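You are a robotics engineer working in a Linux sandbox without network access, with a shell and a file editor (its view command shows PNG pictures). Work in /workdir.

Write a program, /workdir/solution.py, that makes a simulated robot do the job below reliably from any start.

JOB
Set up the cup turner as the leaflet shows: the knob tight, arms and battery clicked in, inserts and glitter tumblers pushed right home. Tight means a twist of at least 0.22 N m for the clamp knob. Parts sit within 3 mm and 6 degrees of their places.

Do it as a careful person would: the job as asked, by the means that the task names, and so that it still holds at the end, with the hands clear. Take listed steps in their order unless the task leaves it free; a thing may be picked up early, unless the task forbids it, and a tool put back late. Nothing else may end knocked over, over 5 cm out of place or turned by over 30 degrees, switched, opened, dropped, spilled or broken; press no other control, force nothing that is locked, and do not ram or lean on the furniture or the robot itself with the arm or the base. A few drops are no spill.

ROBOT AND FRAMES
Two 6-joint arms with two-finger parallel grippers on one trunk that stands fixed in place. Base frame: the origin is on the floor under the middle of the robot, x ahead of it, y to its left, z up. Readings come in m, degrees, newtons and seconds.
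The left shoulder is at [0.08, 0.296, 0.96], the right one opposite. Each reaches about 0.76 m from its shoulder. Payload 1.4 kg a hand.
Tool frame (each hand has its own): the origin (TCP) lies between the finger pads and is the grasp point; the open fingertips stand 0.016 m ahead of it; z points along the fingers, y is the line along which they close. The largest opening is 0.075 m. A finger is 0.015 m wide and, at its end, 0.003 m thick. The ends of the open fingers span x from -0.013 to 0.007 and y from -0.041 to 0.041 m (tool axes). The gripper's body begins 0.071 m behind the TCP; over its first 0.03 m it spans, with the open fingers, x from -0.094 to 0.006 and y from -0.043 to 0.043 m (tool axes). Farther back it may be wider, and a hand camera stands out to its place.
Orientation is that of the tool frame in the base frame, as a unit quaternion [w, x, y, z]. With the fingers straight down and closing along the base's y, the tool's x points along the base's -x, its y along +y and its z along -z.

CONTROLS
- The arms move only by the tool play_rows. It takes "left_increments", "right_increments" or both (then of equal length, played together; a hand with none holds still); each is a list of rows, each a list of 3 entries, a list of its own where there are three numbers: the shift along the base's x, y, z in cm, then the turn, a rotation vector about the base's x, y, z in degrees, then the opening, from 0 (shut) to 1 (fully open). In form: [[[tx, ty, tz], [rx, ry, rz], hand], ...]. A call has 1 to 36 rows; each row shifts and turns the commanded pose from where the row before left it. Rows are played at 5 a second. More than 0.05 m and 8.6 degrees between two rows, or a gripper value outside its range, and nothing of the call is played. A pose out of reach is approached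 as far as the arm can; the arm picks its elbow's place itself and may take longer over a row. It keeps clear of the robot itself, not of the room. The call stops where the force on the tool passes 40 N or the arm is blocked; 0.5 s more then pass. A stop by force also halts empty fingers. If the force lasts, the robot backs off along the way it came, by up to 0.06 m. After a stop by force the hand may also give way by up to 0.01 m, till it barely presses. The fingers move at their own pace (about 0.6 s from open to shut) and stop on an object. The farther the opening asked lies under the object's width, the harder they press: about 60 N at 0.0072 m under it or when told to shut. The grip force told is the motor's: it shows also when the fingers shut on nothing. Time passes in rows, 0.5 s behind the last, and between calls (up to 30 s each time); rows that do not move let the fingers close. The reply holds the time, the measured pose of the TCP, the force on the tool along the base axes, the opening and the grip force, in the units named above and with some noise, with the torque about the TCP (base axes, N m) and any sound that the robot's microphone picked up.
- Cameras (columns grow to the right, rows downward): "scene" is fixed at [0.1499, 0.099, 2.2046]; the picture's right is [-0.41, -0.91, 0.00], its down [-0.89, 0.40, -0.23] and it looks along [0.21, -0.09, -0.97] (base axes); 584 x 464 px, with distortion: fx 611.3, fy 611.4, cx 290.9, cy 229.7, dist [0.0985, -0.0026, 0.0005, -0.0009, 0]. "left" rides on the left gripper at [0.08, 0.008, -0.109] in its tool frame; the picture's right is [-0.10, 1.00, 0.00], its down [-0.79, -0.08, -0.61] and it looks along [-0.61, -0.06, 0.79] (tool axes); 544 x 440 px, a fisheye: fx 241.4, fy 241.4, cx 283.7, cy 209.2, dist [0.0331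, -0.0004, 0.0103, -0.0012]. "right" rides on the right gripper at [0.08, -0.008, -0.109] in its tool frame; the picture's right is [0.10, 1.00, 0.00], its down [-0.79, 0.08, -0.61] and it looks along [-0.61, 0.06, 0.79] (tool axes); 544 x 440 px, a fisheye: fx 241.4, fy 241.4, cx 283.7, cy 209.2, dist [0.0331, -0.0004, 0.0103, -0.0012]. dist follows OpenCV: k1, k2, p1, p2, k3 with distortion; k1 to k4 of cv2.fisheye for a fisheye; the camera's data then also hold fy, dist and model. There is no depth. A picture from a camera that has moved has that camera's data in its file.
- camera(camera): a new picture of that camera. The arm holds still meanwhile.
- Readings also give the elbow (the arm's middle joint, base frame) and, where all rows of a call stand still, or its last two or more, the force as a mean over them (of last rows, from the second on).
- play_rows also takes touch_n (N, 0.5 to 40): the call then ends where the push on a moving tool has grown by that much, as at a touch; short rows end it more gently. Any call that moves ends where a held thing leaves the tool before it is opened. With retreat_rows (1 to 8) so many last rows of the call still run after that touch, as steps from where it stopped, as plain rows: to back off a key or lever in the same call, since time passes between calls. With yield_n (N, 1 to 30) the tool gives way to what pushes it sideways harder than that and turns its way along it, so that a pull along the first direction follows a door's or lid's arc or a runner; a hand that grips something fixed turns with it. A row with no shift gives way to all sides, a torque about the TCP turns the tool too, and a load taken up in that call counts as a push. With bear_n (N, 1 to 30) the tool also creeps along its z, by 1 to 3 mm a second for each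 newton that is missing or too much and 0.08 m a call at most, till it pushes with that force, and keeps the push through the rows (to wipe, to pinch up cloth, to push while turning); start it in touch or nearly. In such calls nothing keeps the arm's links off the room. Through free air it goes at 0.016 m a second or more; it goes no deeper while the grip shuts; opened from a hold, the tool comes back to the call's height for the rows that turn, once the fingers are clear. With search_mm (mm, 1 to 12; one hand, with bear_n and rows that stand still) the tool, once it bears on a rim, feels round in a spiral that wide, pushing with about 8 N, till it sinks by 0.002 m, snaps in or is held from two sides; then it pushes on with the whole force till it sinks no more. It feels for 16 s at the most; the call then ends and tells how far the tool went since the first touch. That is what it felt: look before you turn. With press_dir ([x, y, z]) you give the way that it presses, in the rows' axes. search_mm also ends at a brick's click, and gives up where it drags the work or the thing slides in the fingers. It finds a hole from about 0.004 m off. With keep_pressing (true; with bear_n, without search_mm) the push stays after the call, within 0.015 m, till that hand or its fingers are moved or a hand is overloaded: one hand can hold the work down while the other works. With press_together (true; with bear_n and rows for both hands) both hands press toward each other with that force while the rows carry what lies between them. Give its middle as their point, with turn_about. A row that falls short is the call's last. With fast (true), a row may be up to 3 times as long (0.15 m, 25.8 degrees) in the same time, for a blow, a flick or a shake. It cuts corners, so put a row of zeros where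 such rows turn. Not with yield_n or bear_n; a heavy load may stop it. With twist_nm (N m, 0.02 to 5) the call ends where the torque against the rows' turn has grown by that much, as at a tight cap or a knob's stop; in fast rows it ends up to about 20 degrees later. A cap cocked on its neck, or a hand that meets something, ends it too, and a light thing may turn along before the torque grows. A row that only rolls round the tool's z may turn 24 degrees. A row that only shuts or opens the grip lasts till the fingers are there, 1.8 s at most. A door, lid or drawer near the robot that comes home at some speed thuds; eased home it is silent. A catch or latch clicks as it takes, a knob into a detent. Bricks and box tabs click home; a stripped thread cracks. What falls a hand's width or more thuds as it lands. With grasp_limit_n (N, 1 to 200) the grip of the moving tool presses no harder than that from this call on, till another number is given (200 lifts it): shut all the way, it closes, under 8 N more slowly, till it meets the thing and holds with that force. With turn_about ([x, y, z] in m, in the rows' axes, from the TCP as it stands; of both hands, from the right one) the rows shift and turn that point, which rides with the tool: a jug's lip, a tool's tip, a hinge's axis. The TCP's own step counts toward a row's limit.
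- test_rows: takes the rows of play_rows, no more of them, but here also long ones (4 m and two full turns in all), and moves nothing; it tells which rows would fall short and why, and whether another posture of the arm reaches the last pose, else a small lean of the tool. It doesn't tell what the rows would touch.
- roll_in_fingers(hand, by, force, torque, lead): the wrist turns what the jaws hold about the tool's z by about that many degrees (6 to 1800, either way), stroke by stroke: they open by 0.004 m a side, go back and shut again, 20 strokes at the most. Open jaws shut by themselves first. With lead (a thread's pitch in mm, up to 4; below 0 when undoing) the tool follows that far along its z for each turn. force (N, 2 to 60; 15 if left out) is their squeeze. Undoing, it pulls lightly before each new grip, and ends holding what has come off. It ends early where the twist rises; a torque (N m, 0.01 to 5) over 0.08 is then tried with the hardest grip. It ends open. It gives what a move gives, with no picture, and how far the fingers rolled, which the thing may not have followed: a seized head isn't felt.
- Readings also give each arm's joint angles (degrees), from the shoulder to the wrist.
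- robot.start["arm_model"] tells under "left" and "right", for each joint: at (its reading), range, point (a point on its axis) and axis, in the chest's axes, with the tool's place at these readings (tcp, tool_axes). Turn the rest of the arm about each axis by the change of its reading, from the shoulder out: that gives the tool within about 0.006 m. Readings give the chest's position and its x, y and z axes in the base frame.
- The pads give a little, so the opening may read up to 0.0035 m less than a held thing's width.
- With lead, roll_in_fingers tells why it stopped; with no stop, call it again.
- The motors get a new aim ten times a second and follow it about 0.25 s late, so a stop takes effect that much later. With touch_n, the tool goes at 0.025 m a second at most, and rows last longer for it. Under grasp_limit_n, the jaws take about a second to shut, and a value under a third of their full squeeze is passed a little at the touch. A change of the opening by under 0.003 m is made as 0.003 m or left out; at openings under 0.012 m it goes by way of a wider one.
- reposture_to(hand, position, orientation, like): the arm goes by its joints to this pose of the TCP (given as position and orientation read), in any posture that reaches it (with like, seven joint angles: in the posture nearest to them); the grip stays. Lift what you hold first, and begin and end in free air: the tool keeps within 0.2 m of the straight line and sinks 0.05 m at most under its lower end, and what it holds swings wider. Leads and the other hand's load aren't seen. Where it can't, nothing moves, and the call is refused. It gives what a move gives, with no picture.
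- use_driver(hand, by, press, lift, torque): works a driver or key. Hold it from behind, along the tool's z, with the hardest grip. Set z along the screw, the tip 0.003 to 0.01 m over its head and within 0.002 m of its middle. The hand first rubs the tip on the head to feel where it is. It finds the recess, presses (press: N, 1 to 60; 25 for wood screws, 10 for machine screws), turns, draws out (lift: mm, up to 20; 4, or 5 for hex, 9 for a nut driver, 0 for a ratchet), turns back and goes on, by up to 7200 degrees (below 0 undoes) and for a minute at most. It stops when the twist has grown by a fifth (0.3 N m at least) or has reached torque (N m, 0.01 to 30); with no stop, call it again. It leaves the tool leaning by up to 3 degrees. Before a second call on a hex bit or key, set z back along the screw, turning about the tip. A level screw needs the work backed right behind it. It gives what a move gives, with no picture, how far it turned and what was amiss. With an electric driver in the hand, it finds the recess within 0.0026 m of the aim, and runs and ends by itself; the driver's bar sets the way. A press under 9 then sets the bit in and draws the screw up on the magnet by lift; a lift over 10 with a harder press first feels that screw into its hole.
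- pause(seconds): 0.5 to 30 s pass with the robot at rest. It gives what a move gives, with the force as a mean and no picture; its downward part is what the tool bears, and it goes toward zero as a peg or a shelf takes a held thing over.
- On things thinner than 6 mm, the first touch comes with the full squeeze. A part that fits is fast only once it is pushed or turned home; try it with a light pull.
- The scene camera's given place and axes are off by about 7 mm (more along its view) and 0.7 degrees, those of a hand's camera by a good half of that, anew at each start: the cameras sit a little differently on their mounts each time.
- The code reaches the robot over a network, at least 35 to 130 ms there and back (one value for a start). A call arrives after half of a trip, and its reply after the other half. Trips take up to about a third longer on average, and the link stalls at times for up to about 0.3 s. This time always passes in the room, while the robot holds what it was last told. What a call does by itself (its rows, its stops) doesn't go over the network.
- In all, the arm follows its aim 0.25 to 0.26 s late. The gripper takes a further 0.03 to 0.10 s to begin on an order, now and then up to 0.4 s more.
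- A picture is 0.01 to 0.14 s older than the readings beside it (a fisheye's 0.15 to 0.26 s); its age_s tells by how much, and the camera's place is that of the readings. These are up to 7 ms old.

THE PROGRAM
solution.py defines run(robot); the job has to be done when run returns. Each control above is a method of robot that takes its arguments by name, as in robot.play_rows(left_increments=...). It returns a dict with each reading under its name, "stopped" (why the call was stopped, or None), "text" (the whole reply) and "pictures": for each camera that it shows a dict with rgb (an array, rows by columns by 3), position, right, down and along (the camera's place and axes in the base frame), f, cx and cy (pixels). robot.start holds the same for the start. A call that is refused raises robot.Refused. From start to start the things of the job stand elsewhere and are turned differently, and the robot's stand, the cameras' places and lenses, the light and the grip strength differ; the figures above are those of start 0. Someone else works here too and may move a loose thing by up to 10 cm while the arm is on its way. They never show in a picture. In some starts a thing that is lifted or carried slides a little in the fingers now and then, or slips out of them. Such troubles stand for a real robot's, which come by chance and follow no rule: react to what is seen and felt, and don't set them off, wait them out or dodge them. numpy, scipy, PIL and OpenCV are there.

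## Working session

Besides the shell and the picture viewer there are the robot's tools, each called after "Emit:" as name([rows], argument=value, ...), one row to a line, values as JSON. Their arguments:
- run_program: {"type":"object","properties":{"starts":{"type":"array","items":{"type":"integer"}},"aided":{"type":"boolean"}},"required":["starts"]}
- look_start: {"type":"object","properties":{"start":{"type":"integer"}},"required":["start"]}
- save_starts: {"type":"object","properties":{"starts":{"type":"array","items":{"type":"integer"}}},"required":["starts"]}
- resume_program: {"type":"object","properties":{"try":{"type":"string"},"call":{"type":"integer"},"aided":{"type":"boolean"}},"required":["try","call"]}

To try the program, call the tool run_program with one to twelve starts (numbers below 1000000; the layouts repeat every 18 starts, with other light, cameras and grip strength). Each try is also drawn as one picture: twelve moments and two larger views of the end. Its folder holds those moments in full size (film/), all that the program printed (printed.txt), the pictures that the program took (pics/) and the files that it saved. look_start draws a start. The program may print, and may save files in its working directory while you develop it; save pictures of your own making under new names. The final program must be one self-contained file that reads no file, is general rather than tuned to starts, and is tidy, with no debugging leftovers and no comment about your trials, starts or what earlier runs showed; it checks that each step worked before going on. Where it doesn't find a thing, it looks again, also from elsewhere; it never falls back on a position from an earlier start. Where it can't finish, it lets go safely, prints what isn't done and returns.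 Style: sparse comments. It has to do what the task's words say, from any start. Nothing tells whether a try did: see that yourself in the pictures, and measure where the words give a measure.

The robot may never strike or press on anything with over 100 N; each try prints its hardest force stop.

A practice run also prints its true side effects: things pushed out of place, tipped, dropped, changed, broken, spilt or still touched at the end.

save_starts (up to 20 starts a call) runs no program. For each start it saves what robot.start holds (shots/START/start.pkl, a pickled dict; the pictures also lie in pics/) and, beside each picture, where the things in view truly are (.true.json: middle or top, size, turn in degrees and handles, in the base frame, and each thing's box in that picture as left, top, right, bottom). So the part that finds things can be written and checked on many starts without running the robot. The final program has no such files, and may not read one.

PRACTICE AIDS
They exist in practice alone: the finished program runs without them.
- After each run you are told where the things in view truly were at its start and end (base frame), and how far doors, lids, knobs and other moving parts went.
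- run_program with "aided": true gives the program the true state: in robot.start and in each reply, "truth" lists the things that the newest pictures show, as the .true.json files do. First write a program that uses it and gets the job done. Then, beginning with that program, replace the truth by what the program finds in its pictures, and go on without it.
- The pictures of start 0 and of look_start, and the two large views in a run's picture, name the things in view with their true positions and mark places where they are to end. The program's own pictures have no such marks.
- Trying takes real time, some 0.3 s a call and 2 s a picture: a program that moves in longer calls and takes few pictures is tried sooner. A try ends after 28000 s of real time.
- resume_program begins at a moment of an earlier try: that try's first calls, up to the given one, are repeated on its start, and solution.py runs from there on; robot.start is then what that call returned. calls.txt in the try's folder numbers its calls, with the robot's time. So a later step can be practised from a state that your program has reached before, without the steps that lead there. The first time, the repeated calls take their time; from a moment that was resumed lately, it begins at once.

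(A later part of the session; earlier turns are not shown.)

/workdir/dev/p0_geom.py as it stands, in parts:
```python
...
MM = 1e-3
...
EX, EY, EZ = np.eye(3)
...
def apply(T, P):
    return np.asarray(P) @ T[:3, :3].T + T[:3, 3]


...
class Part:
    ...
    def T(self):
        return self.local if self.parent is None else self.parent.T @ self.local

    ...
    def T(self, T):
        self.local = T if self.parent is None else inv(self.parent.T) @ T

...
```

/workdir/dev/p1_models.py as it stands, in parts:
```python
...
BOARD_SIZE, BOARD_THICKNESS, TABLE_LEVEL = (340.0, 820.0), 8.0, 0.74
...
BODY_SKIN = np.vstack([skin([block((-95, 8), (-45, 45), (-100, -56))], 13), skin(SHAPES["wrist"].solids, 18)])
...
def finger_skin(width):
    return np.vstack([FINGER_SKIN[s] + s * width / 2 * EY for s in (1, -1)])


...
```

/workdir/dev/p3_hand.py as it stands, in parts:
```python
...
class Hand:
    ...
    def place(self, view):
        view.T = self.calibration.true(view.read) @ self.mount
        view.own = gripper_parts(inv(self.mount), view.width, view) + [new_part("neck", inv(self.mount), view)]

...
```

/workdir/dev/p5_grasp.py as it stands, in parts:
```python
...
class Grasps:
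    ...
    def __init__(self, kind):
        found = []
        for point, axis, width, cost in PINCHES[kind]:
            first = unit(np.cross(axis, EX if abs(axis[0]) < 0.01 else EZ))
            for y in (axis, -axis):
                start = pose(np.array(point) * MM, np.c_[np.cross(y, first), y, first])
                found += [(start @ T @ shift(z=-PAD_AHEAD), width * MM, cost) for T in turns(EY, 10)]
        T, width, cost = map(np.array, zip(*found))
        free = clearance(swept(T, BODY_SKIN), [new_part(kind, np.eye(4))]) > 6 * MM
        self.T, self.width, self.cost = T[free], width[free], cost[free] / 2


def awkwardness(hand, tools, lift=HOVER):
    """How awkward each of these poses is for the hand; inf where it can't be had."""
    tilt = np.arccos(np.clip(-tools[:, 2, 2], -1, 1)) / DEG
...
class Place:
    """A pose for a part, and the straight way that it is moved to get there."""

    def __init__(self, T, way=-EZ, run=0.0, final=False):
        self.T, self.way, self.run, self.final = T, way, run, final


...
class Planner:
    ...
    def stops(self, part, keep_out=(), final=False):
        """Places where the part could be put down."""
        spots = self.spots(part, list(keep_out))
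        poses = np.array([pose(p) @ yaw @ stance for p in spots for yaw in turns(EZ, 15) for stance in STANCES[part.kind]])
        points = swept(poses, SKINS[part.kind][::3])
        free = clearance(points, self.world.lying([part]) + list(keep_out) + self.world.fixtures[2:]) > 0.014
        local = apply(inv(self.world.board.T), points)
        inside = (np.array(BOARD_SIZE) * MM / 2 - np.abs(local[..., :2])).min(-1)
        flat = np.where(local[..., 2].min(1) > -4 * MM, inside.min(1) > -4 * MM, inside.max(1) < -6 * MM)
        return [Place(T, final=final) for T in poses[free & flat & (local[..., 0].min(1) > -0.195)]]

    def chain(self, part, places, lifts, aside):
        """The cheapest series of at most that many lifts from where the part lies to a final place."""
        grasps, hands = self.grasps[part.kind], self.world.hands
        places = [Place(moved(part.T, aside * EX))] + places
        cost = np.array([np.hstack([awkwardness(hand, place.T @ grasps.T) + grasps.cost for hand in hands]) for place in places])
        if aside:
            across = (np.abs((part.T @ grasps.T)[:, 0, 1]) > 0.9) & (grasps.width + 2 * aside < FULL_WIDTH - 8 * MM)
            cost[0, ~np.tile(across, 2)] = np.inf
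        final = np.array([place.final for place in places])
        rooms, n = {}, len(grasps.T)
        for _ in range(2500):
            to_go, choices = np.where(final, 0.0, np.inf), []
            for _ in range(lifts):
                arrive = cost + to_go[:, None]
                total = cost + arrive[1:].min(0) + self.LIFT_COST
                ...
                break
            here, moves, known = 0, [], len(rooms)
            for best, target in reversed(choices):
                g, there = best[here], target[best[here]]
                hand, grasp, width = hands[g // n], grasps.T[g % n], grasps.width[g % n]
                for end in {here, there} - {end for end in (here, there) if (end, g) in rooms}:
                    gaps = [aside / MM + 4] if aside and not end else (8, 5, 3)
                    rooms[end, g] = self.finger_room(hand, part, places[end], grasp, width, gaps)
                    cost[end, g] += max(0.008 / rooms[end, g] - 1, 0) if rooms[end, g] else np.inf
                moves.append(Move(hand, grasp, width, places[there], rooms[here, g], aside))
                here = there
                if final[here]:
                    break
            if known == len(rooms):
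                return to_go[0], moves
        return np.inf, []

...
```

```bash
cd /workdir && cat dev/lab.py dev/truth.py dev/dbg.py dev/load.py dev/show.py tmp/dry.py
```

```text
import pickle,time,sys
_f=open('log.txt','w')
np.set_printoptions(precision=1,suppress=True,linewidth=200)
def LOG(*a): print(*a,file=_f,flush=True)
def P6(T): return '[%s|%s]'%(' '.join('%.1f'%v for v in T[:3,3]*1e3),' '.join('%.1f'%v for v in rotvec(T)/DEG))
def render(view,parts,scene,sc=2):
    im=cv2.resize((view.smooth[...,::-1]*255).astype(np.uint8),None,fx=sc,fy=sc,interpolation=cv2.INTER_CUBIC)
    e=Edges(view,parts,scene,4)
    if e.count:
        off,w=e.match(np.zeros(e.count),1.0)
        for (u,v),ww in zip(e.uv,w/np.maximum(e.weight,1e-6)):
            cv2.circle(im,(int(((u+.5)*sc-.5)*8),int(((v+.5)*sc-.5)*8)),6,(0,255,0) if ww>0.25 else (0,0,255),-1,cv2.LINE_AA,3)
    return np.ascontiguousarray(im[::-1,::-1])
_call=Link.call;_n=[0];_t=[0]
def call(self,name,**a):
    r=_call(self,name,**a);_n[0]+=1
    if name not in('camera','test_rows'):
        h=a.get('hand') or next((k[:-11] for k in a if 'incr' in k),'left')
        o={k:(np.round(v,2).tolist() if not isinstance(v,(bool,str)) else v) for k,v in a.items() if 'incr' not in k}
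        txt=r.get('text','')
        extra={k:v for k,v in r.items() if not k.startswith(("stopped","stops so far","the left tool","the right tool")) and k not in('text','truth','pictures','t','stopped','chest position','chest axes') and not k.startswith(('left_','right_','left j','right j'))}
        if h+'_position' in r:LOG('  #%d t%.0f'%(_n[0],r['t']),name[:4],h[0],len(a.get(h+'_increments',[])),o or '',np.array(r[h+'_position'])*1e3,'F',np.array(r[h+'_ft_force']),'M',r[h+'_torque'],'w%.1f g%.0f'%(r[h+'_width']*1e3,r[h+'_grip_force']),r['stopped'] or '',extra or '')
        if set(o)&{'bear_n','twist_nm','by'} or r['stopped']:LOG('     TEXT',[l for l in txt.split('\n') if not l.startswith(('left_','right_','chest','stops so','t:','left j','right j'))])
    if name=='test_rows' and 'fall short' in r['text']:
        _t[0]+=1
        if _t[0]%20==1:LOG('  test #%d'%_n[0],r['text'][r['text'].find('(row'):][:70])
    if r.get('truth'):self.truth=r['truth']
    return r
Link.call=call
_look=World.look
def look(self,hand,*sought):
    t0=time.process_time();before=hand.T;g=hand.held.local if hand.held else None;old={p:p.T for p in sought}
    view=_look(self,hand,*sought)
    LOG(' look #%d'%_n[0],hand.side,'q%.2f'%view.quality,'corr',P6(inv(before)@hand.T),' '.join('%s:%d/%.2f'%(p.kind,*v) for p,v in view.seen.items() if v[0]>=10),'cpu%.1f'%(time.process_time()-t0))
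    for p in sought:LOG('   sought',p.kind,'moved',P6(inv(old[p])@p.T))
    if g is not None:LOG('   held q%.2f'%view.held_quality,'moved',P6(inv(g)@hand.held.local))
    cv2.imwrite('v%03d.jpg'%_n[0],render(view,[self.board]+self.lying()+view.own[:2]+view.own[3:],self.fixtures[:2]+self.lying()),[1,88])
    return view
World.look=look
def aided_world(robot):
    w=World(robot);seen={}
    def add(tr):
        for t in tr:seen.setdefault((t['name'],tuple(t['centre'])),t)
    add(robot.start['truth'])
    for hand in w.hands:
        views=[]
        T=pose((0.26,0.3*np.sign(hand.linkage.points[0][1]),1.0))@turn(EY,-15)@DOWN
        hand.go(T)
        for width in (0.075,0.045):
            hand.jaws(width,rest=2);views.append(hand.picture());add(w.link.truth)
        hand.find_mount(views);LOG('mount',hand.side,P6(inv(hand.told_mount)@hand.mount))
    add(w.link.call('camera',camera='scene')['truth'])
    for kind,T in truth_list(seen.values()):
        if kind=='board':w.set_board(T)
        else:
            p=new_part(kind,T);p.slack=resting(T,1.0,1.0);w.parts.append(p)
    w.base=[p for p in w.parts if p.kind=='base'][0]
    LOG([p.kind for p in w.parts],w.board is not None)
    return w
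def tool(p,yaw,tilt): return pose(p)@turn(EZ,yaw)@turn(EY,-tilt)@DOWN
def checkpoint(job,tag='',**extra):
    l=job.world.link;r,last=l.robot,l.last;l.robot=None;l.last={k:v for k,v in last.items() if k!='pictures'}
    import io
    class Pk(pickle.Pickler):
        def persistent_id(s,o):
            if isinstance(o,type) and o.__name__ in globals() and globals()[o.__name__] is o and o.__module__==Job.__module__:return 'c'+o.__name__
            if isinstance(o,Shape):return 's'+[k for k,v in SHAPES.items() if v is o][0]
            if isinstance(o,Planner):return 'p'
    with open('ck_%d.pkl'%_n[0],'wb') as f:Pk(f).dump((job,_n[0],extra))
    l.robot,l.last=r,last;LOG('CHECKPOINT',_n[0],tag)
def restore(robot,path):
    class Up(pickle.Unpickler):
        def persistent_load(s,i):return None if i=='p' else globals()[i[1:]] if i[0]=='c' else SHAPES[i[1:]]
    job,_n[0],extra=Up(open(path,'rb')).load();job.world.link.robot=robot;job.planner=Planner(job.world)
    return job,extra
def TRUTH(w,*names):
    tr=w.link.call('camera',camera='scene')['truth'];b=[t for t in tr if t['name']=='turner base']
    B=truth_list(b)[0][1] if b else w.base.T
    LOG('TRUTH base',b and (b[0]['centre'],b[0]['yaw'],b[0]['tilt']),[(t['name'][-6:],apply(inv(B),t['centre'])*1e3,t['yaw'],t['tilt']) for t in tr if any(n in t['name'] for n in names) and abs(apply(inv(B),t['centre'])[1])<0.12])
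def nearest(w,seat):
    c=[p for p in w.parts if p.kind==seat.kind and p.parent is None]
    return min(c,key=lambda p:-(inv(w.board.T)@p.T)[1,3]*np.sign(seat.local[1,3]))

def truth_list(things):
    """(kind, T) from truth entries; tilted things only roughly."""
    out=[]
    for t in things:
        c=np.array(t['centre']);n=t['name'];Y=turn(EZ,t['yaw']+90)
        if n=='turner base':out.append(('base',pose([c[0],c[1],0.748])@Y))
        elif n=='work board':out.append(('board',pose([c[0],c[1],0.748])@Y))
        elif n=='cup rest':out.append(('rest',pose([c[0],c[1],0.748])@Y))
        elif n=='turner motor':out.append(('motor',pose(c)@Y@shift(9.1)))
        elif n=='turner arm':out.append(('arm',pose(c)@Y))
        elif n=='cup insert':out.append(('insert',pose(c)@Y))
        elif n=='glitter tumbler':out.append(('blue' if c[1]>0.1 else 'red',pose(c)@Y))
        elif n=='clamp bar':out.append(('bar',pose(c)@Y))
        elif n=='drip pan':out.append(('pan',pose(c)@Y))
        elif n=='clamp knob':out.append(('knob',pose(c)@Y@turn(EY,t['tilt'])))
        elif n=='battery pack':out.append(('battery',pose(c)@turn(EZ,t['yaw']+BY)@turn(EX,-90)))
    return out
BY=-90
import pickle,json,glob,os,sys,time
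sys.path.insert(0,'/workdir/dev')
from mont import mont
def start_truth(i):
    th={}
    for c in ['scene','left','right']:
        for t in json.load(open(f'/workdir/shots/{i%18}/pics/000_{c}.true.json'))['things']:
            th.setdefault((t['name'],tuple(t['centre'])),t)
    return list(th.values())
def tool_pose(rep,h):
    q=rep[h+'_orientation'];return pose(rep[h+'_position'],Rotation.from_quat([q[1],q[2],q[3],q[0]]).as_matrix())
def draw(view,parts,scene,sc=3,crop=None,flip=True):
    im=cv2.resize((view.smooth[...,::-1]*255).astype(np.uint8),None,fx=sc,fy=sc,interpolation=cv2.INTER_CUBIC)
    e=Edges(view,parts,scene,4)
    if e.count:
        off,w=e.match(np.zeros(e.count),1.0)
        for (u,v),ww in zip(e.uv,w/e.weight):
            cv2.circle(im,(int(((u+.5)*sc-.5)*8),int(((v+.5)*sc-.5)*8)),9 if sc>=3 else 6,(0,255,0) if ww>0.25 else (0,0,255),-1,cv2.LINE_AA,3)
    if crop:im=im[int(crop[1]*sc):int(crop[3]*sc),int(crop[0]*sc):int(crop[2]*sc)]
    return np.ascontiguousarray(im[::-1,::-1]) if flip else im
def mount_of(i,h):
    s=pickle.load(open(f'/workdir/shots/{i}/start.pkl','rb'))
    return inv(tool_pose(s,h))@camera_pose(s['pictures'][h])
class FakeRobot:
    def __init__(s,i): s.start=pickle.load(open(f'/workdir/shots/{i}/start.pkl','rb'))
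def fake_world(i):
    w=World(FakeRobot(i));tl=truth_list(start_truth(i));B=[T for k,T in tl if k=='board']
    if B:B=B[0]
    else:
        a=[T for k,T in tl if k=='arm'];B=pose(np.mean([T[:3,3] for T in a],0)*(1,1,0)+(0,0,.748),a[0][:3,:3])@shift(73)
    w.set_board(B)
    w.parts=[new_part(k,T) for k,T in tl if k not in('board','rest')]+[new_part('rest',B@shift(-18,y)) for y in(278,-278)]
    if os.path.exists(f'/workdir/tmp/found{i}.pkl') and i in(0,3,5,6,8):
        Bf,ps=pickle.load(open(f'/workdir/tmp/found{i}.pkl','rb'))
        for p in w.parts:
            if p.kind in('knob','bar'):p.T=B@inv(Bf)@[T for k,T in ps if k==p.kind][0]
    w.base=[p for p in w.parts if p.kind=='base'][0]
    for h in w.hands:
        sign=np.sign(h.linkage.points[0][1]);y=np.clip(B[1,3]+sign*0.46,-0.42,0.48);h.T=pose((0.26,y,1.0))@turn(EY,-10)@DOWN
    return w
def describe(T):
    z=T[:3,2];return 't%d/y%d'%(np.degrees(np.arccos(-z[2])),heading(-T[:3,0]))
Hand.may=lambda s,p:True
SURV=[108,111,113,114,115,116,117,118,119,121,122,125]
class Rec:
    def __init__(s,k):s.D,s.start=pickle.load(open(f'/workdir/runs/027_start{k}/D.pkl','rb'))
    def camera(s,camera):return {'pictures':{camera:s.cur}}
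def recorded(k):
    r=Rec(k);w=World(r);views=[];th={}
    for side,rd,pic,tr in r.D:
        h=w.hands[side=='right'];w.link.last=rd;h.update();r.cur=pic;views.append(h.picture())
        for t in tr:th.setdefault((t['name'],tuple(np.round(t['centre'],2))),t)
    for h,sg in zip(w.hands,(1,-1)):
        w.link.last=r.D[0 if sg>0 else 5][1];h.update();h.update=lambda:None
    return w,views,list(th.values())
import os,glob
os.environ['OMP_NUM_THREADS']='1';os.environ['OPENBLAS_NUM_THREADS']='1'
for _f in sorted(glob.glob("/workdir/dev/p[0-9]*.py"))+["/workdir/dev/truth.py","/workdir/dev/dbg.py"]:
    exec(compile(open(_f).read(),_f,'exec'))
import sys,re
f=sys.argv[1];a=int(sys.argv[2]) if len(sys.argv)>2 else 0;b=int(sys.argv[3]) if len(sys.argv)>3 else 10**6
lvl=int(sys.argv[4]) if len(sys.argv)>4 else 0
n=0;pend=None
for l in open(f if f.endswith('txt') else f+'/log.txt'):
    m=re.search(r'#(\d+)',l)
    if m:n=int(m.group(1))
    if a<=n<=b:
        l=l.rstrip()
        l=re.sub(r'; the commanded pose (is now the measured one|now lies on the row.s line, as far along as the tool got)','',l).replace('the force on the tool changed by as much as was asked','TOUCH').replace('np.float64','').replace('array','')
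        if l.startswith('     TEXT'):
            l=re.sub(r",? ?['\"]stopped in row[^\]]*",'',l)
            if l.endswith('[]'):continue
        if l.startswith(' look') and lvl<2:l=re.sub(r' (board|rest):\S+','',l);l=re.sub(r' \w+:\d+/0\.(4[5-9]|[5-9]\d)','',l);l=re.sub(r' \w+:\d\d?/\S+| cpu\S+','',l)
        if l.startswith('  #') and lvl<2 and 'twist' not in l:l=re.sub(r' M \[[^\]]*\]','',l)
        l=re.sub(r' +',' ',l)[:420]
        if lvl==0:
            if l.startswith((' look',' sought',' held')):continue
            if l.startswith(' #') and '{' not in l and 'stopped' not in l:pend=l;continue
            if l.startswith('OFF') and pend:l=l+'  <'+re.sub(r' t\d+ play . \d+ \[[^\]]*\]','',pend);pend=None
        print(l)
exec(open('/workdir/dev/load.py').read())
last=[]
def LOG(*a):last[:]=a
def P6(T):return ''
pl=None
for i in list(map(int,sys.argv[1:])) or range(18):
    w=fake_world(i);t0=time.time();out=[]
    if pl is None:pl=Planner(w)
    pl.world=w
    for it in range(12):
        path,off=plan_base(w)
        if not path:break
        if off:
            ghosts=[new_part('base',T) for T in path[::4]+path[-1:]]
            try:m=pl.next_move(off[0],pl.stops(off[0],ghosts,True));off[0].T=m.place.T;out.append('clear %s %s %s'%(off[0].kind,last[2],(apply(inv(w.board.T),m.place.T[:3,3])*1e3).round()))
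            except Trouble as e:out.append(str(e));break
        else:
            m,p=plan_drag(pl,path);w.base.T=p[-1];L=inv(w.board.T)@p[-1];out.append('drag %s %s %d/%d (%.0f,%.0f,%.0f)'%(m.hand.side[0],describe(p[-1]@m.grasp),len(p),len(path),L[0,3]*1e3,L[1,3]*1e3,heading(L[:3,0])))
    print(i,w.base.T[:2,3].round(2),'u%.1f'%unhandiness(w,w.base.T[None,:3,3])[0],'; '.join(out));out=[]
    for seat in seats():
        c=[p for p in w.parts if p.kind==seat.kind and p.parent is None]
        part=min(c,key=lambda p:-(inv(w.board.T)@p.T)[1,3]*np.sign(seat.local[1,3]))
        try:
            pl.next_move(part,seat.places(w.base));mv=last[3];cost=float(last[2])
            out.append('%s %s %s %.0f'%(seat.kind[:3],''.join(m[0][0] for m in mv),mv[-1][1].split('/')[0],cost-5*len(mv)))
        except Trouble:out.append(seat.kind.upper()+' FAIL')
        part.parent=w.base;part.local=seat.local;seat.part=part
    print('    ','|'.join(out),'%.0fs'%(time.time()-t0),flush=True)
```

```bash
cd /workdir && cat tmp/e8.py; echo ------; cat tmp/e14.py; echo -----; python3 tmp/tab.py | head -60
```

```text
def run(robot):
    job,x=restore(robot,'/workdir/runs/011_start15/ck_147.pkl');w=job.world;L,R=w.hands;base=w.base;h=L;same=x['same'];seat=job.seats[3];part=h.held
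    def off():
        o=inv(seat.pose(base))@h.T;LOG('OFF',P6(o),'yaw %.1f'%heading(-h.T[:3,0]),w.link.last['left_torque']);return o[2,3]*1e3
    h.step(-0.011*EZ,speed=0.003);off();TRUTH(w,'knob')
    G=part.local;c=seat.pose(base)@same;part.attach(base);h.held=None;z=5.5
    def arc(a,b,z):
        n=int(abs(a-b)/6)+1
        return [c@shift(z=z)@turn(EZ,t)@inv(G) for t in np.linspace(a,b,n+1)[1:]]
    h.go(*arc(0,-60,z),speed=0.02)
    for k in range(24):
        h.opening=0.043/.075;h.go(*arc(-60,-60,z)*2,*arc(-60,60,z),speed=0.02);h.jaws(0);z=max(z-.3,0)
        r=h.go(*arc(60,-60,z),speed=0.02,twist_nm=0.2);off()
        if k%3==2 or r['stopped']:TRUTH(w,'knob')
        if r['stopped']:break
    LOG([t for t in w.link.truth if 'knob' in t['name']])
    part.local=seat.local@turn(EZ,heading(h.T[:3,1])+60);seat.part=part
    checkpoint(job,'knob stop',c=c,G=G,z=z)
    for k in range(14):
        P=pose(c[:3,3]);h.play([P@turn(EZ,-2)@inv(P)@h.aim],rest=2);off()
        if k%3==1:TRUTH(w,'knob')
    h.relax();h.jaws(0.042);h.step(0.04*EZ)
------

def brace_on(w,helper,T,force=24):
    helper.opening=TIPS/FULL_WIDTH;w.travel(helper,moved(T,0.02*EZ));helper.creep(T,-EZ,(15,10,6))
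    b=Push(helper,-EZ,apply(helper.T,(0,0,0.016)))
    b.play(0.007,0);
    for f in(8,force):
        b.depth=(helper.T[:3,3]-b.origin)@b.way;b.force=f;b.play(b.depth,f)
    return b
def slide(h,way,part,far,name,w,limit=4.5,step=0.006):
    p=Push(h,way,part.T[:3,3]);out=[]
    while p.force<limit and p.depth<far:
        p.advance(0.003 if p.depth<0.012 else step);out.append('%.1f/%.1f'%(p.depth*1e3,p.force))
    LOG('SLIDE',way.round(),*out);TRUTH(w,name);p.ease(back=0.001)
def run(robot):
    job,x=restore(robot,'/workdir/runs/013_start15/ck_210.pkl');w=job.world;L,R=w.hands;base=w.base;_n[0]=232
    for a,b in zip(job.seats,seats()):a.local,a.engaged=b.local,b.engaged
    w.link.last=robot.start;L.update();L.aim=L.read;L.opening=1.0
    w.travel(L,tool((0.40,0.1,0.92),0,20));base.slack=resting(base.T,2,2);w.look(L,base)
    for p in w.parts:
        if p.kind in('pan','battery') and p.T[1,3]<0:p.T=w.lodgings(p.kind,p.T)[-1]
    for seat,name in zip(job.seats[7::2],('turner arm','insert','tumbler')):
        part=nearest(w,seat)
        move=job.fetch(part,seat);h=move.hand
        same=inv(seat.pose(base))@move.place.T;same[:3,3]=0
        way=seat.direction(base)
        job.line_up(h,seat,pose(-(seat.engaged+0.002)*EX)@same);LOG('OFF',P6(job.offset(h,seat,same)))
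        slide(h,way,part,seat.engaged+0.01,name,w)
        if seat.kind!='arm':
            slide(h,-way,part,0.012,name,w,5.5);slide(h,way,part,0.03,name,w)
        job.release(h,move.gaps[1],base);seat.part=part;part.slack=spread((3,1,1),1.5);w.look(h,base,part)
        LOG('PART',P6(part.local));TRUTH(w,name)
        left=max(seat.local[0,3]-part.local[0,3],0)
        tail=apply(part.T,(part.shape.corners[:,0].min(),0,0))+(0.014*EZ if seat.kind=='insert' else 0)
        pusher,P,H=plan_press(w,part,tail,left);helper=w.other(pusher)
        LOG('PRESS',pusher.side,describe(P),describe(H),apply(inv(base.T),H[:3,3])*1e3)
        w.park(h);b=brace_on(w,helper,H,28)
        pusher.opening=TIPS/FULL_WIDTH;w.travel(pusher,moved(P,-0.016*way));w.look(pusher,base,part)
        tail2=apply(part.T,(part.shape.corners[:,0].min(),0,0))+(0.014*EZ if seat.kind=='insert' else 0);P=moved(P,tail2-tail)
        pusher.creep(P,way,(11,7,4));p=Push(pusher,way,apply(pusher.T,(0,0,0.016)));o0=helper.T;out=[]
        for k in range(50):
            r=p.advance(0.006,b);out.append('%.1f/%.1f/%.0f'%(p.depth*1e3,p.force,-pusher.force@way))
            if p.force>(22 if seat.kind=='arm' else 29) or p.depth>left+0.03 or 'heard' in r:break
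        LOG('PUSH',*out,'held',(helper.T-o0)[:3,3]*1e3)
        TRUTH(w,name);p.ease(b,0.014);b.ease();helper.step(0.04*EZ);pusher.step(0.03*EZ-0.01*way)
        part.local=pose((seat.local[0,3],*part.local[1:3,3]),part.local[:3,:3]);part.slack=spread((3,1,1),1.5);base.slack=resting(base.T,3,2)
        w.look(pusher,base,part);LOG('PART',P6(part.local));TRUTH(w,name);w.park(helper)
        if seat.kind!='arm':
            w.park(pusher);h.opening=1.0;G=part.T@move.grasp;w.travel(h,moved(G,0.05*EZ));w.look(h,base,part);h.creep(part.T@move.grasp,-EZ,(30,15,6,2,0));h.jaws(0)
            slide(h,-way,part,0.012,name,w,5.5);slide(h,way,part,0.03,name,w);h.jaws(0.072);h.step(0.05*EZ)
    seat=job.seats[-1];part=nearest(w,seat);move=job.fetch(part,seat);h=move.hand;same=np.eye(4);LOG(describe(move.place.T@move.grasp),P6(move.grasp))
    job.corner_in(h,seat,same,np.array([44,30,42]));TRUTH(w,'battery')
    p=Push(h,-EZ,part.T[:3,3])
    for k in range(20):
        r=p.advance(0.0015);LOG('OFF',P6(job.offset(h,seat,same)),'force %.1f'%p.force)
        if k%3==2:TRUTH(w,'battery')
        if p.force>25:break
    p.ease();job.release(h,move.gaps[1],base);part.slack=spread(2,2);w.look(h,base,part);LOG('PART',P6(part.local));TRUTH(w,'battery')
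def describe(T):
    z=T[:3,2];return 't%d/y%d'%(np.degrees(np.arccos(-z[2])),heading(-T[:3,0]))
-----
start 0 board [0.511 0.105 0.744] -88.0 base [0.526, 0.105, 0.807] -88.0 L [0.3185, 0.2332, 0.9747] R [0.2823, -0.4336, 0.9742] cam [0.1499 0.099  2.2046]
start 1 board [0.367 0.047 0.744] -90.0 base [0.382, 0.047, 0.807] -90.0 L [0.3089, 0.1298, 0.9744] R [0.302, -0.1417, 0.9748] cam [0.1939 0.2452 1.8679]
start 2 board [0.421 0.    0.744] -88.0 base [0.427, 0.028, 0.807] -88.0 L [0.3129, 0.1163, 0.9757] R [0.2508, -0.1103, 1.0254] cam [ 0.08   -0.1687  1.7894]
start 3 board [0.513 0.016 0.744] -91.0 base [0.528, 0.016, 0.807] -91.0 L [0.2651, 0.4527, 1.0092] R [0.3033, -0.1418, 0.9746] cam [0.1873 0.2398 1.7939]
start 4 board [0.445 0.116 0.76 ] -90.0 base [0.459, 0.116, 0.807] -90.0 L [0.2016, 0.5187, 0.9751] R [0.3002, -0.392, 0.9711] cam [0.0488 0.1609 1.8176]
    pack(162,-322,15 y96 t90) bar(-160,170,5 y-4 t0) knob(-167,-26,10 y-27 t0) pan(-105,-405,8 y-136 t0) pan(39,383,8 y-38 t0) base(14,0,59 y0 t0) motor(65,-169,31 y90 t90) motor(80,185,31 y0 t90)
start 5 board [0.41  0.027 0.76 ] -90.0 base [0.424, 0.026, 0.807] -90.0 L [0.2982, 0.1506, 0.9964] R [0.3096, -0.1248, 0.9968] cam [0.1405 0.2044 1.8833]
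    pack(-140,-381,15 y88 t90) bar(-131,45,5 y0 t0) knob(-200,-104,7 y166 t90) pan(48,399,8 y69 t0) pan(91,-412,8 y119 t8) base(14,-1,59 y0 t0) motor(63,-170,31 y90 t90) motor(81,184,31 y0 t90)
start 6 board [0.466 0.135 0.76 ] -92.0 base [0.495, 0.166, 0.807] 176.0 L [0.2626, 0.294, 0.9755] R [0.3091, -0.367, 0.9724] cam [ 0.2436 -0.1018  1.852 ]
    pack(-6,-354,15 y83 t90) bar(-177,106,3 y-173 t17) knob(-195,-194,7 y2 t90) pan(-166,-46,8 y-104 t0) pan(-127,400,8 y-82 t0) base(28,32,59 y-92 t0) motor(66,-168,31 y90 t90) motor(81,186,31 y0 t90)
start 7 board [0.463 0.104 0.744] -88.0 base [0.478, 0.105, 0.807] -88.0 L [0.3051, 0.2499, 0.9742] R [0.2861, -0.4187, 0.9737] cam [0.2157 0.0367 1.8578]
    pack(-41,-417,14 y0 t85) bar(-129,46,5 y0 t0) knob(-194,-97,2 y-72 t0) pan(22,389,8 y-171 t0) pan(170,-340,8 y-120 t9) base(15,0,59 y0 t0) motor(64,-169,31 y90 t90) motor(82,184,31 y0 t90)
start 8 board [0.411 0.065 0.744] -91.0 base [0.426, 0.065, 0.807] -91.0 L [0.3005, 0.1465, 0.9746] R [0.2657, -0.0652, 0.9746] cam [ 0.1954 -0.0381  1.9266]
    pack(143,-188,15 y107 t90) bar(-131,44,5 y0 t0) knob(-189,-133,6 y-35 t58) pan(-151,-365,8 y7 t0) pan(-74,417,8 y100 t8) base(15,0,59 y0 t0) motor(66,-169,31 y90 t90) motor(80,185,31 y0 t90)
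start 9 board [0.397 0.045 0.76 ] -91.0 base [0.432, 0.08, 0.807] -176.0 L [0.3301, 0.2174, 0.9754] R [0.3171, -0.1073, 0.9758] cam [0.0258 0.8569 1.2707]
    pack(175,-282,13 y90 t110) bar(-130,45,5 y0 t0) knob(-161,-65,10 y-168 t0) pan(34,-391,8 y147 t0) pan(33,393,8 y88 t0) base(34,36,59 y-85 t0) motor(64,-171,31 y90 t90) motor(82,183,31 y0 t90)
start 10 board [ 0.517 -0.024  0.744] -90.0 base [0.532, -0.024, 0.807] -90.0 L [0.3148, 0.113, 0.9746] R [0.2453, -0.4815, 1.0121] cam [0.1936 0.1402 2.2147]
    pack(-189,-249,12 y-90 t81) bar(-130,45,5 y0 t0) knob(-120,-121,10 y165 t0) pan(-85,426,7 y-29 t7) pan(156,-353,8 y-89 t0) base(15,0,59 y0 t0) motor(64,-169,31 y90 t90) motor(81,184,31 y0 t90)
start 11 board [0.41  0.092 0.744] -90.0 base [0.442, 0.114, 0.807] 89.0 L [0.3228, 0.2277, 0.9755] R [0.2882, -0.4217, 0.9733] cam [ 0.1614 -0.0084  1.8779]
    pack(127,-200,15 y117 t90) bar(-160,35,5 y165 t0) knob(-142,-78,10 y151 t0) pan(-9,413,8 y95 t8) pan(179,-386,7 y-99 t11) base(32,22,59 y179 t0) motor(65,-169,31 y90 t90) motor(81,185,31 y0 t90)
start 12 board [0.468 0.064 0.744] -93.0 base [0.483, 0.063, 0.807] -93.0 L [0.2998, 0.1466, 1.0224] R [0.2779, -0.4389, 0.972] cam [-0.0216  0.0307  2.1748]
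    pack(138,-354,15 y105 t90) bar(-131,45,5 y0 t0) knob(-164,-63,10 y77 t0) pan(7,-380,8 y-92 t0) pan(45,416,8 y-94 t8) base(15,-0,59 y0 t0) motor(65,-169,31 y90 t90) motor(81,185,31 y0 t90)
start 13 board [0.373 0.022 0.744] -91.0 base [0.442, 0.019, 0.807] 176.0 L [0.3023, 0.1418, 1.0125] R [0.2953, -0.1551, 0.999] cam [ 0.1918 -0.2919  1.8654]
    pack(162,-316,15 y94 t90) bar(-168,88,5 y-7 t0) knob(-152,-112,10 y-71 t0) pan(5,389,8 y38 t0) pan(137,-416,8 y-11 t11) base(69,-2,59 y-93 t0) motor(66,-169,31 y90 t90) motor(80,185,31 y0 t90)
start 14 board [0.471 0.071 0.76 ] -89.0 base [0.476, 0.086, 0.807] 86.0 L [0.3403, 0.1998, 0.9755] R [0.3211, -0.0927, 0.9756] cam [0.1897 0.299  1.7766]
    pack(13,-362,15 y36 t90) bar(-163,30,5 y-18 t0) knob(-169,-137,10 y-122 t0) pan(57,400,8 y170 t0) pan(168,-180,8 y-88 t0) base(5,15,59 y175 t0) motor(64,-169,31 y90 t90) motor(82,185,31 y0 t90)
start 15 board [0.418 0.044 0.744] -89.0 base [0.433, 0.044, 0.807] -89.0 L [0.3058, 0.1367, 0.9745] R [0.3213, -0.0924, 0.9743] cam [0.0726 0.7542 1.4508]
    pack(-176,-188,13 y-90 t96) bar(-130,44,5 y0 t0) knob(-109,-113,10 y-174 t0) pan(-35,-417,8 y92 t8) pan(23,390,8 y38 t0) base(15,-0,59 y0 t0) motor(66,-168,31 y90 t90) motor(79,186,31 y0 t90)
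start 16 board [0.496 0.073 0.744] -90.0 base [0.511, 0.073, 0.807] -90.0 L [0.2947, 0.1587, 0.9748] R [0.2747, -0.4417, 1.0083] cam [0.0969 0.1074 2.2001]
    pack(140,-339,15 y107 t90) bar(-130,45,5 y0 t0) knob(-158,-127,10 y-87 t0) pan(-85,-394,8 y65 t0) pan(-80,412,8 y-147 t9) base(15,0,59 y0 t0) motor(64,-169,31 y90 t90) motor(82,184,31 y0 t90)
start 17 board [ 0.509 -0.028  0.744] -89.0 base [0.524, -0.027, 0.807] -89.0 L [0.3203, 0.0934, 0.9747] R [0.3046, -0.1371, 0.9975] cam [0.1586 0.8608 1.0823]
    pack(129,-187,15 y112 t90) bar(-132,70,5 y178 t0) knob(-182,0,2 y158 t0) pan(-115,-390,8 y-110 t0) pan(-75,407,8 y145 t0) base(15,1,59 y0 t0) motor(66,-168,31 y90 t90) motor(79,186,31 y0 t90)
```

View /workdir/start0/pics/000_scene.png

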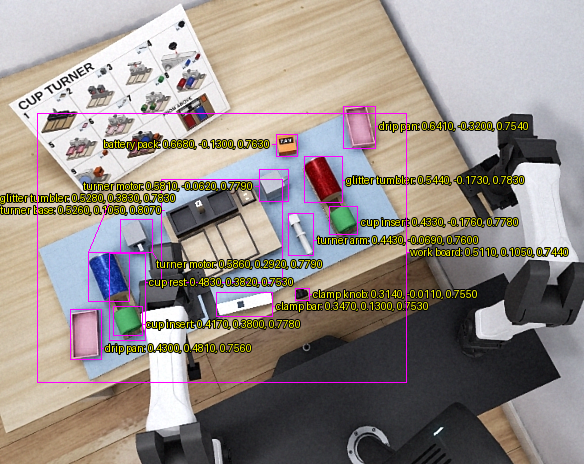

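```bash
cd /workdir && ls runs/025* | head -40; python3 dev/show.py runs/025_start15 232 900 0 | cut -c1-330 | tail -60
```

```text
calls.txt
film
film.png
log.txt
pics
printed.txt
solution.py
v235.jpg
v240.jpg
v244.jpg
v250.jpg
v253.jpg
v257.jpg
v275.jpg
v289.jpg
v307.jpg
v313.jpg
v317.jpg
v323.jpg
v326.jpg
v330.jpg
v373.jpg
v387.jpg
v408.jpg
v416.jpg
v448.jpg
v452.jpg
v458.jpg
v461.jpg
v465.jpg
v517.jpg
v531.jpg
v552.jpg
v560.jpg
 test #595 eaches the last pose from here; it does with the tool turned by [0.0, 30.0, -1.0] degrees about the base axes)
 test #596 eaches the last pose from here; it does with the tool turned by [0.0, 30.0, -1.0] degrees about the base axes)
 test #597 eaches the last pose from here; it does with the tool turned by [0.0, 30.0, -1.0] degrees about the base axes)
 test #598 eaches the last pose from here; it does with the tool turned by [0.0, 30.0, -1.0] degrees about the base axes)
 test #599 eaches the last pose from here; it does with the tool turned by [0.0, 30.0, -1.0] degrees about the base axes)
 test #600 eaches the last pose from here; it does with the tool turned by [0.0, 30.0, -1.0] degrees about the base axes)
 test #601 eaches the last pose from here; it does with the tool turned by [0.0, 30.0, -1.0] degrees about the base axes)
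 test #602 eaches the last pose from here; it does with the tool turned by [0.0, 30.0, -1.0] degrees about the base axes)
 test #603 eaches the last pose from here; it does with the tool turned by [0.0, 30.0, -1.0] degrees about the base axes)
 test #604 eaches the last pose from here; it does with the tool turned by [0.0, 30.0, -1.0] degrees about the base axes)
 test #605 eaches the last pose from here; it does with the tool turned by [0.0, 30.0, -1.0] degrees about the base axes)
 test #606 eaches the last pose from here; it does with the tool turned by [0.0, 30.0, -1.0] degrees about the base axes)
 test #607 eaches the last pose from here; it does with the tool turned by [0.0, 30.0, -1.0] degrees about the base axes)
 test #608 eaches the last pose from here; it does with the tool turned by [0.0, 30.0, -1.0] degrees about the base axes)
 test #609 eaches the last pose from here; it does with the tool turned by [0.0, 30.0, -1.0] degrees about the base axes)
 test #610 eaches the last pose from here; it does with the tool turned by [0.0, 30.0, -1.0] degrees about the base axes)
 test #611 eaches the last pose from here; it does with the tool turned by [0.0, 30.0, -1.0] degrees about the base axes)
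 test #612 eaches the last pose from here; it does with the tool turned by [0.0, 30.0, -1.0] degrees about the base axes)
 test #613 eaches the last pose from here; it does with the tool turned by [0.0, 30.0, -1.0] degrees about the base axes)
 test #614 eaches the last pose from here; it does with the tool turned by [0.0, 30.0, -1.0] degrees about the base axes)
 test #615 eaches the last pose from here; it does with the tool turned by [0.0, 30.0, -1.0] degrees about the base axes)
 test #616 eaches the last pose from here; it does with the tool turned by [0.0, 30.0, -1.0] degrees about the base axes)
 test #617 eaches the last pose from here; it does with the tool turned by [0.0, 30.0, -1.0] degrees about the base axes)
 test #618 eaches the last pose from here; it does with the tool turned by [0.0, 30.0, -1.0] degrees about the base axes)
 test #619 eaches the last pose from here; it does with the tool turned by [0.0, 30.0, -1.0] degrees about the base axes)
 test #620 eaches the last pose from here; it does with the tool turned by [0.0, 30.0, -1.0] degrees about the base axes)
 test #621 eaches the last pose from here; it does with the tool turned by [0.0, 30.0, -1.0] degrees about the base axes)
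 test #622 eaches the last pose from here; it does with the tool turned by [0.0, 30.0, -1.0] degrees about the base axes)
 test #623 eaches the last pose from here; it does with the tool turned by [0.0, 30.0, -1.0] degrees about the base axes)
 test #624 eaches the last pose from here; it does with the tool turned by [0.0, 30.0, -1.0] degrees about the base axes)
 test #625 eaches the last pose from here; it does with the tool turned by [0.0, 30.0, -1.0] degrees about the base axes)
 test #626 eaches the last pose from here; it does with the tool turned by [0.0, 30.0, -1.0] degrees about the base axes)
 test #627 eaches the last pose from here; it does with the tool turned by [0.0, 30.0, -1.0] degrees about the base axes)
 test #628 eaches the last pose from here; it does with the tool turned by [0.0, 30.0, -1.0] degrees about the base axes)
 test #629 eaches the last pose from here; it does with the tool turned by [0.0, 30.0, -1.0] degrees about the base axes)
 test #630 eaches the last pose from here; it does with the tool turned by [0.0, 30.0, -1.0] degrees about the base axes)
 test #631 eaches the last pose from here; it does with the tool turned by [0.0, 30.0, -1.0] degrees about the base axes)
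 test #632 eaches the last pose from here; it does with the tool turned by [0.0, 30.0, -1.0] degrees about the base axes)
 test #633 eaches the last pose from here; it does with the tool turned by [0.0, 30.0, -1.0] degrees about the base axes)
 test #634 eaches the last pose from here; it does with the tool turned by [0.0, 30.0, -1.0] degrees about the base axes)
 test #635 eaches the last pose from here; it does with the tool turned by [0.0, 30.0, -1.0] degrees about the base axes)
 test #636 eaches the last pose from here; it does with the tool turned by [0.0, 30.0, -1.0] degrees about the base axes)
 test #637 eaches the last pose from here; it does with the tool turned by [0.0, 30.0, -1.0] degrees about the base axes)
 test #638 eaches the last pose from here; it does with the tool turned by [0.0, 30.0, -1.0] degrees about the base axes)
 test #639 eaches the last pose from here; it does with the tool turned by [0.0, 30.0, -1.0] degrees about the base axes)
 test #640 eaches the last pose from here; it does with the tool turned by [0.0, 30.0, -1.0] degrees about the base axes)
 test #641 eaches the last pose from here; it does with the tool turned by [0.0, 30.0, -1.0] degrees about the base axes)
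 test #642 eaches the last pose from here; it does with the tool turned by [0.0, 30.0, -1.0] degrees about the base axes)
 test #643 eaches the last pose from here; it does with the tool turned by [0.0, 30.0, -1.0] degrees about the base axes)
 test #644 eaches the last pose from here; it does with the tool turned by [0.0, 30.0, -1.0] degrees about the base axes)
 test #645 eaches the last pose from here; it does with the tool turned by [0.0, 30.0, -1.0] degrees about the base axes)
 test #646 eaches the last pose from here; it does with the tool turned by [0.0, 30.0, -1.0] degrees about the base axes)
 test #647 eaches the last pose from here; it does with the tool turned by [0.0, 30.0, -1.0] degrees about the base axes)
 test #648 eaches the last pose from here; it does with the tool turned by [0.0, 30.0, -1.0] degrees about the base axes)
 test #649 eaches the last pose from here; it does with the tool turned by [0.0, 30.0, -1.0] degrees about the base axes)
 test #650 eaches the last pose from here; it does with the tool turned by [0.0, 30.0, -1.0] degrees about the base axes)
 test #651 eaches the last pose from here; it does with the tool turned by [0.0, 30.0, -1.0] degrees about the base axes)
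 test #652 eaches the last pose from here; it does with the tool turned by [0.0, 30.0, -1.0] degrees about the base axes)
 test #653 eaches the last pose from here; it does with the tool turned by [0.0, 30.0, -1.0] degrees about the base axes)
 test #654 eaches the last pose from here; it does with the tool turned by [0.0, 30.0, -1.0] degrees about the base axes)
```

```bash
cd /workdir && cat tmp/v10.py; python3 dev/show.py runs/025_start15 232 594 0 | grep -v "test #" | cut -c1-400 | tail -30
```

```text
exec(open('/workdir/dev/load.py').read())
np.set_printoptions(precision=1,suppress=True,linewidth=200)
pl=None
for i in (0,3,5,6):
    w=fake_world(i);pl=pl or Planner(w);pl.world=w;G=pl.grasps['knob'];p=[p for p in w.parts if p.kind=='knob'][0]
    print(i,p.T[:3,3]*1e3,p.T[:3,2],p.T[:3,0],'low',apply(p.T,p.shape.corners)[:,2].min()*1e3)
    for h in w.hands:
        c=awkwardness(h,p.T@G.T)+G.cost;ok=np.nonzero(np.isfinite(c))[0];r=[pl.finger_room(p,Place(p.T),G.T[k],G.width[k]) for k in ok]
        print('  ',h.side,len(ok),[(describe(p.T@G.T[k]),int(np.degrees(np.arccos(-G.T[k][2,2]))),round(c[k],1)) for k,x in zip(ok,r) if x][:10])
w.base.T=pose((0.43,0.05,0.748));ss=seats()
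for s in ss[:3]:
    q=[p for p in w.parts if p.kind==s.kind and p.parent is None][0];q.parent=w.base;q.local=s.local
good=set()
for pc in ss[3].places(w.base):
    for h in w.hands:
        c=awkwardness(h,pc.T@G.T)
        for k in np.nonzero(np.isfinite(c))[0]:
            a=int(round(np.degrees(np.arccos(-G.T[k][2,2]))));key=(a,int(np.sign(G.T[k][2,0])))
            if a>=40 and key not in good and pl.finger_room(p,pc,G.T[k],G.width[k]):good.add(key)
print(sorted(good))
TRUTH base ([0.434, 0.046, 0.807], -88.0, 0) [('insert', ([-44. , -27.5, 71. ]), -88.0, 90)]
PRESS right t52/y1 t29/y-75 [ 64.5 -20.2 121. ]
PUSH 3.5/1.3/3 4.1/4.1/6 4.8/6.8/5 5.7/9.5/11 6.4/12.3/10 7.0/15.1/15 7.5/17.9/16 8.4/20.6/23 9.4/23.2/24 9.8/26.1/24 11.6/28.3/29 15.3/29.4/30 held [-5.8 -2.1 -2.3]
TRUTH base ([0.439, 0.044, 0.807], -87.0, 0) [('insert', ([-44.5, -27.7, 72. ]), -88.0, 89)]
PART [-43.5 -27.9 71.9|0.2 0.7 -0.1]
TRUTH base ([0.439, 0.044, 0.807], -87.0, 0) [('insert', ([-44.5, -27.7, 71. ]), -87.0, 90)]
SLIDE [-1. -0. -0.] 1.9/0.3 2.9/0.8 4.2/1.3 4.7/2.0 6.8/2.2 9.4/2.3 12.1/2.4
TRUTH base ([0.439, 0.044, 0.807], -87.0, 0) [('insert', ([-53.5, -27.2, 71. ]), -87.0, 90)]
SLIDE [1. 0. 0.] 1.6/0.4 2.1/1.1 7.3/0.5 9.9/0.6 13.0/0.6 13.7/2.0 14.1/3.5 14.7/5.0
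TRUTH base ([0.439, 0.044, 0.807], -87.0, 0) [('insert', ([-44.5, -27.7, 71. ]), -87.0, 90)]
MOVE blue 5.342321353716591 [('left', (0.05620000000000001), ((0.008), (0.008)))]
OFF [-98.1 -0.0 0.3|-0.1 -0.1 0.1]  < #469 F [ 1.1 -2.9 -0.7] w57.1 g57
SLIDE [ 1. 0. -0.] 3.3/-0.1 6.2/-0.1 9.0/0.0 11.1/0.3 14.1/0.3 21.0/-0.0 27.1/-0.0 32.5/0.2 38.2/0.2 44.8/0.1 50.7/0.1 57.4/-0.1 61.9/0.3 67.6/0.4 73.8/0.4 79.5/0.4 84.4/0.8 90.7/0.7 94.2/1.4 96.5/2.6 97.4/4.1 97.9/5.8
TRUTH base ([0.439, 0.044, 0.807], -87.0, 0) [('umbler', ([-24.5, -27.8, 70. ]), -87.0, 90)]
SLIDE [-1. -0. 0.] 1.8/0.3 2.3/1.0 2.8/1.7 3.5/2.4 5.1/2.7 7.6/2.9 10.0/3.0 12.4/3.2
TRUTH base ([0.439, 0.044, 0.807], -87.0, 0) [('umbler', ([-33.5, -27.3, 70. ]), -87.0, 91)]
SLIDE [ 1. 0. -0.] 1.7/0.4 4.3/0.5 5.5/1.0 8.6/1.0 11.3/1.0 11.8/1.7 12.0/2.5 12.3/3.3 13.0/4.7
TRUTH base ([0.439, 0.044, 0.807], -87.0, 0) [('umbler', ([-23.5, -27.8, 70. ]), -87.0, 90)]
PART [-29.3 -28.0 73.2|0.1 1.6 0.2]
TRUTH base ([0.439, 0.044, 0.807], -87.0, 0) [('umbler', ([-24.5, -27.8, 70. ]), -87.0, 90)]
PRESS right t52/y2 t29/y-93 [ 62.7 -20.9 122.3]
PUSH 4.6/0.7/2 8.4/1.9/5 9.4/4.5/4 10.0/7.4/7 10.3/10.4/8 11.2/13.2/11 12.0/15.9/17 12.4/18.9/17 13.2/21.6/22 13.9/24.4/25 14.5/27.3/27 15.3/30.1/25 held [-12.1 -1.9 -3.6]
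TRUTH base ([0.44, 0.044, 0.807], -87.0, 0) [('umbler', ([-24.5, -27.8, 70. ]), -87.0, 90)]
PART [-27.1 -28.1 71.0|0.1 2.0 0.1]
TRUTH base ([0.44, 0.044, 0.807], -87.0, 0) [('umbler', ([-24.5, -27.8, 70. ]), -87.0, 90)]
SLIDE [-1. -0. 0.] 1.1/0.5 2.6/0.9 4.0/1.3 7.0/1.3 11.0/1.1 13.8/1.1
TRUTH base ([0.44, 0.044, 0.807], -87.0, 0) [('umbler', ([-38.5, -27. , 70. ]), -87.0, 90)]
SLIDE [ 1. 0. -0.] 1.3/0.5 2.2/1.0 5.9/0.8 10.3/0.5 13.4/0.4 14.6/1.7 15.0/3.3 15.5/4.8
TRUTH base ([0.44, 0.044, 0.807], -87.0, 0) [('umbler', ([-24.5, -27.8, 70. ]), -87.0, 90)]
MOVE battery 8.893404824751457 [('right', (0.044), ((0.008), (0.008)))]
```

```bash
cd /workdir && python3 - <<'E'
import re
s=open('dev/p5_grasp.py').read()
s=s.replace('''        self.T, self.width, self.cost = T[free], width[free], cost[free] / 2
''','''        self.T, self.width, self.cost = T[free], width[free], cost[free] / 2
        hands = [np.vstack([finger_skin(w + 6 * MM), BODY_SKIN]) for w in self.width]
        hull = ConvexHull(hands[0]).vertices
        self.outline = np.array([apply(T, points[hull]) for T, points in zip(self.T, hands)])
''')
s=s.replace('''    def __init__(self, T, way=-EZ, run=0.0, final=False):
        self.T, self.way, self.run, self.final = T, way, run, final
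''','''    def __init__(self, T, way=-EZ, run=0.0, final=False, floor=TABLE_LEVEL):
        self.T, self.way, self.run, self.final, self.floor = T, way, run, final, floor
''')
s=s.replace('''        return [Place(T, final=final) for T in poses[free & flat & (local[..., 0].min(1) > -0.195)]]
''','''        good = free & flat & (local[..., 0].min(1) > -0.195)
        return [Place(T, final=final, floor=z) for T, z in zip(poses[good], points[good, :, 2].min(1))]
''')
s=s.replace('''        cost = np.array([np.hstack([awkwardness(hand, place.T @ grasps.T) + grasps.cost for hand in hands]) for place in places])
''','''        cost = np.array([np.hstack([awkwardness(hand, place.T @ grasps.T) + grasps.cost for hand in hands]) for place in places])
        cost[np.tile([(grasps.outline @ place.T[2, :3]).min(1) + place.T[2, 3] < place.floor + MM for place in places], 2)] = np.inf
''')
s=s.replace("cost[end, g] += max(0.008 / rooms[end, g] - 1, 0) if rooms[end, g] else np.inf","cost[end, g] += 0.3 * max(0.008 / rooms[end, g] - 1, 0) if rooms[end, g] else np.inf")
open('dev/p5_grasp.py','w').write(s)
E
python3 tmp/dry.py 0 3 5 6 8
```

```text
0 [0.43 0.09] u0.3 clear bar 5.9 [-65. 480.  -3.]; drag l t30/y2 13/13 (-80,-10,-0)
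     mot l t30 1|mot rr t40 2|bar l t20 1|KNOB FAIL|pan l t19 0|pan r t30 3|arm l t30 0|arm r t30 0|ins l t19 0|ins r t19 0|red r t24 1|blu l t19 0|bat rr t49 5 14s
3 [0.42 0.05] u0.5 clear bar 5.9 [-85. 480.  -3.]; drag l t40/y-1 15/15 (-90,30,-0)
     mot l t30 1|mot r t40 1|bar l t20 1|kno l t50 1|pan l t19 0|pan r t19 0|arm l t15 2|arm r t30 0|ins l t19 0|ins r t19 0|red r t24 0|blu l t19 0|bat rr t49 3 6s
5 [0.42 0.03] u0.7 
     mot l t19 0|mot r t30 1|bar l t30 1|KNOB FAIL|pan l t19 0|pan r t19 0|arm l t30 0|arm r t30 0|ins l t10 0|ins r t17 1|red r t19 0|blu l t19 0|bat r t50 2 7s
6 [0.43 0.07] u0.1 clear motor 5.5 [  75. -480.   23.]; clear pan 5.3 [ 115. -360.    8.]; clear arm 5.3 [ -25. -440.    4.]; drag l t30/y-2 39/39 (-30,-70,-0)
     mot l t19 0|mot r t30 1|bar l t19 1|KNOB FAIL|pan l t19 0|pan r t19 0|arm l t30 0|arm r t30 0|ins l t19 0|ins r t19 0|red r t24 0|blu l t19 0|bat rr t50 2 17s
8 [0.43 0.06] u0.0 
     mot l t19 0|mot r t30 1|bar l t10 2|KNOB FAIL|pan l t19 0|pan r t20 3|arm l t30 0|arm l t30 0|ins l t10 0|ins r t17 1|red r t24 0|blu l t19 0|bat rr t50 2 9s
```

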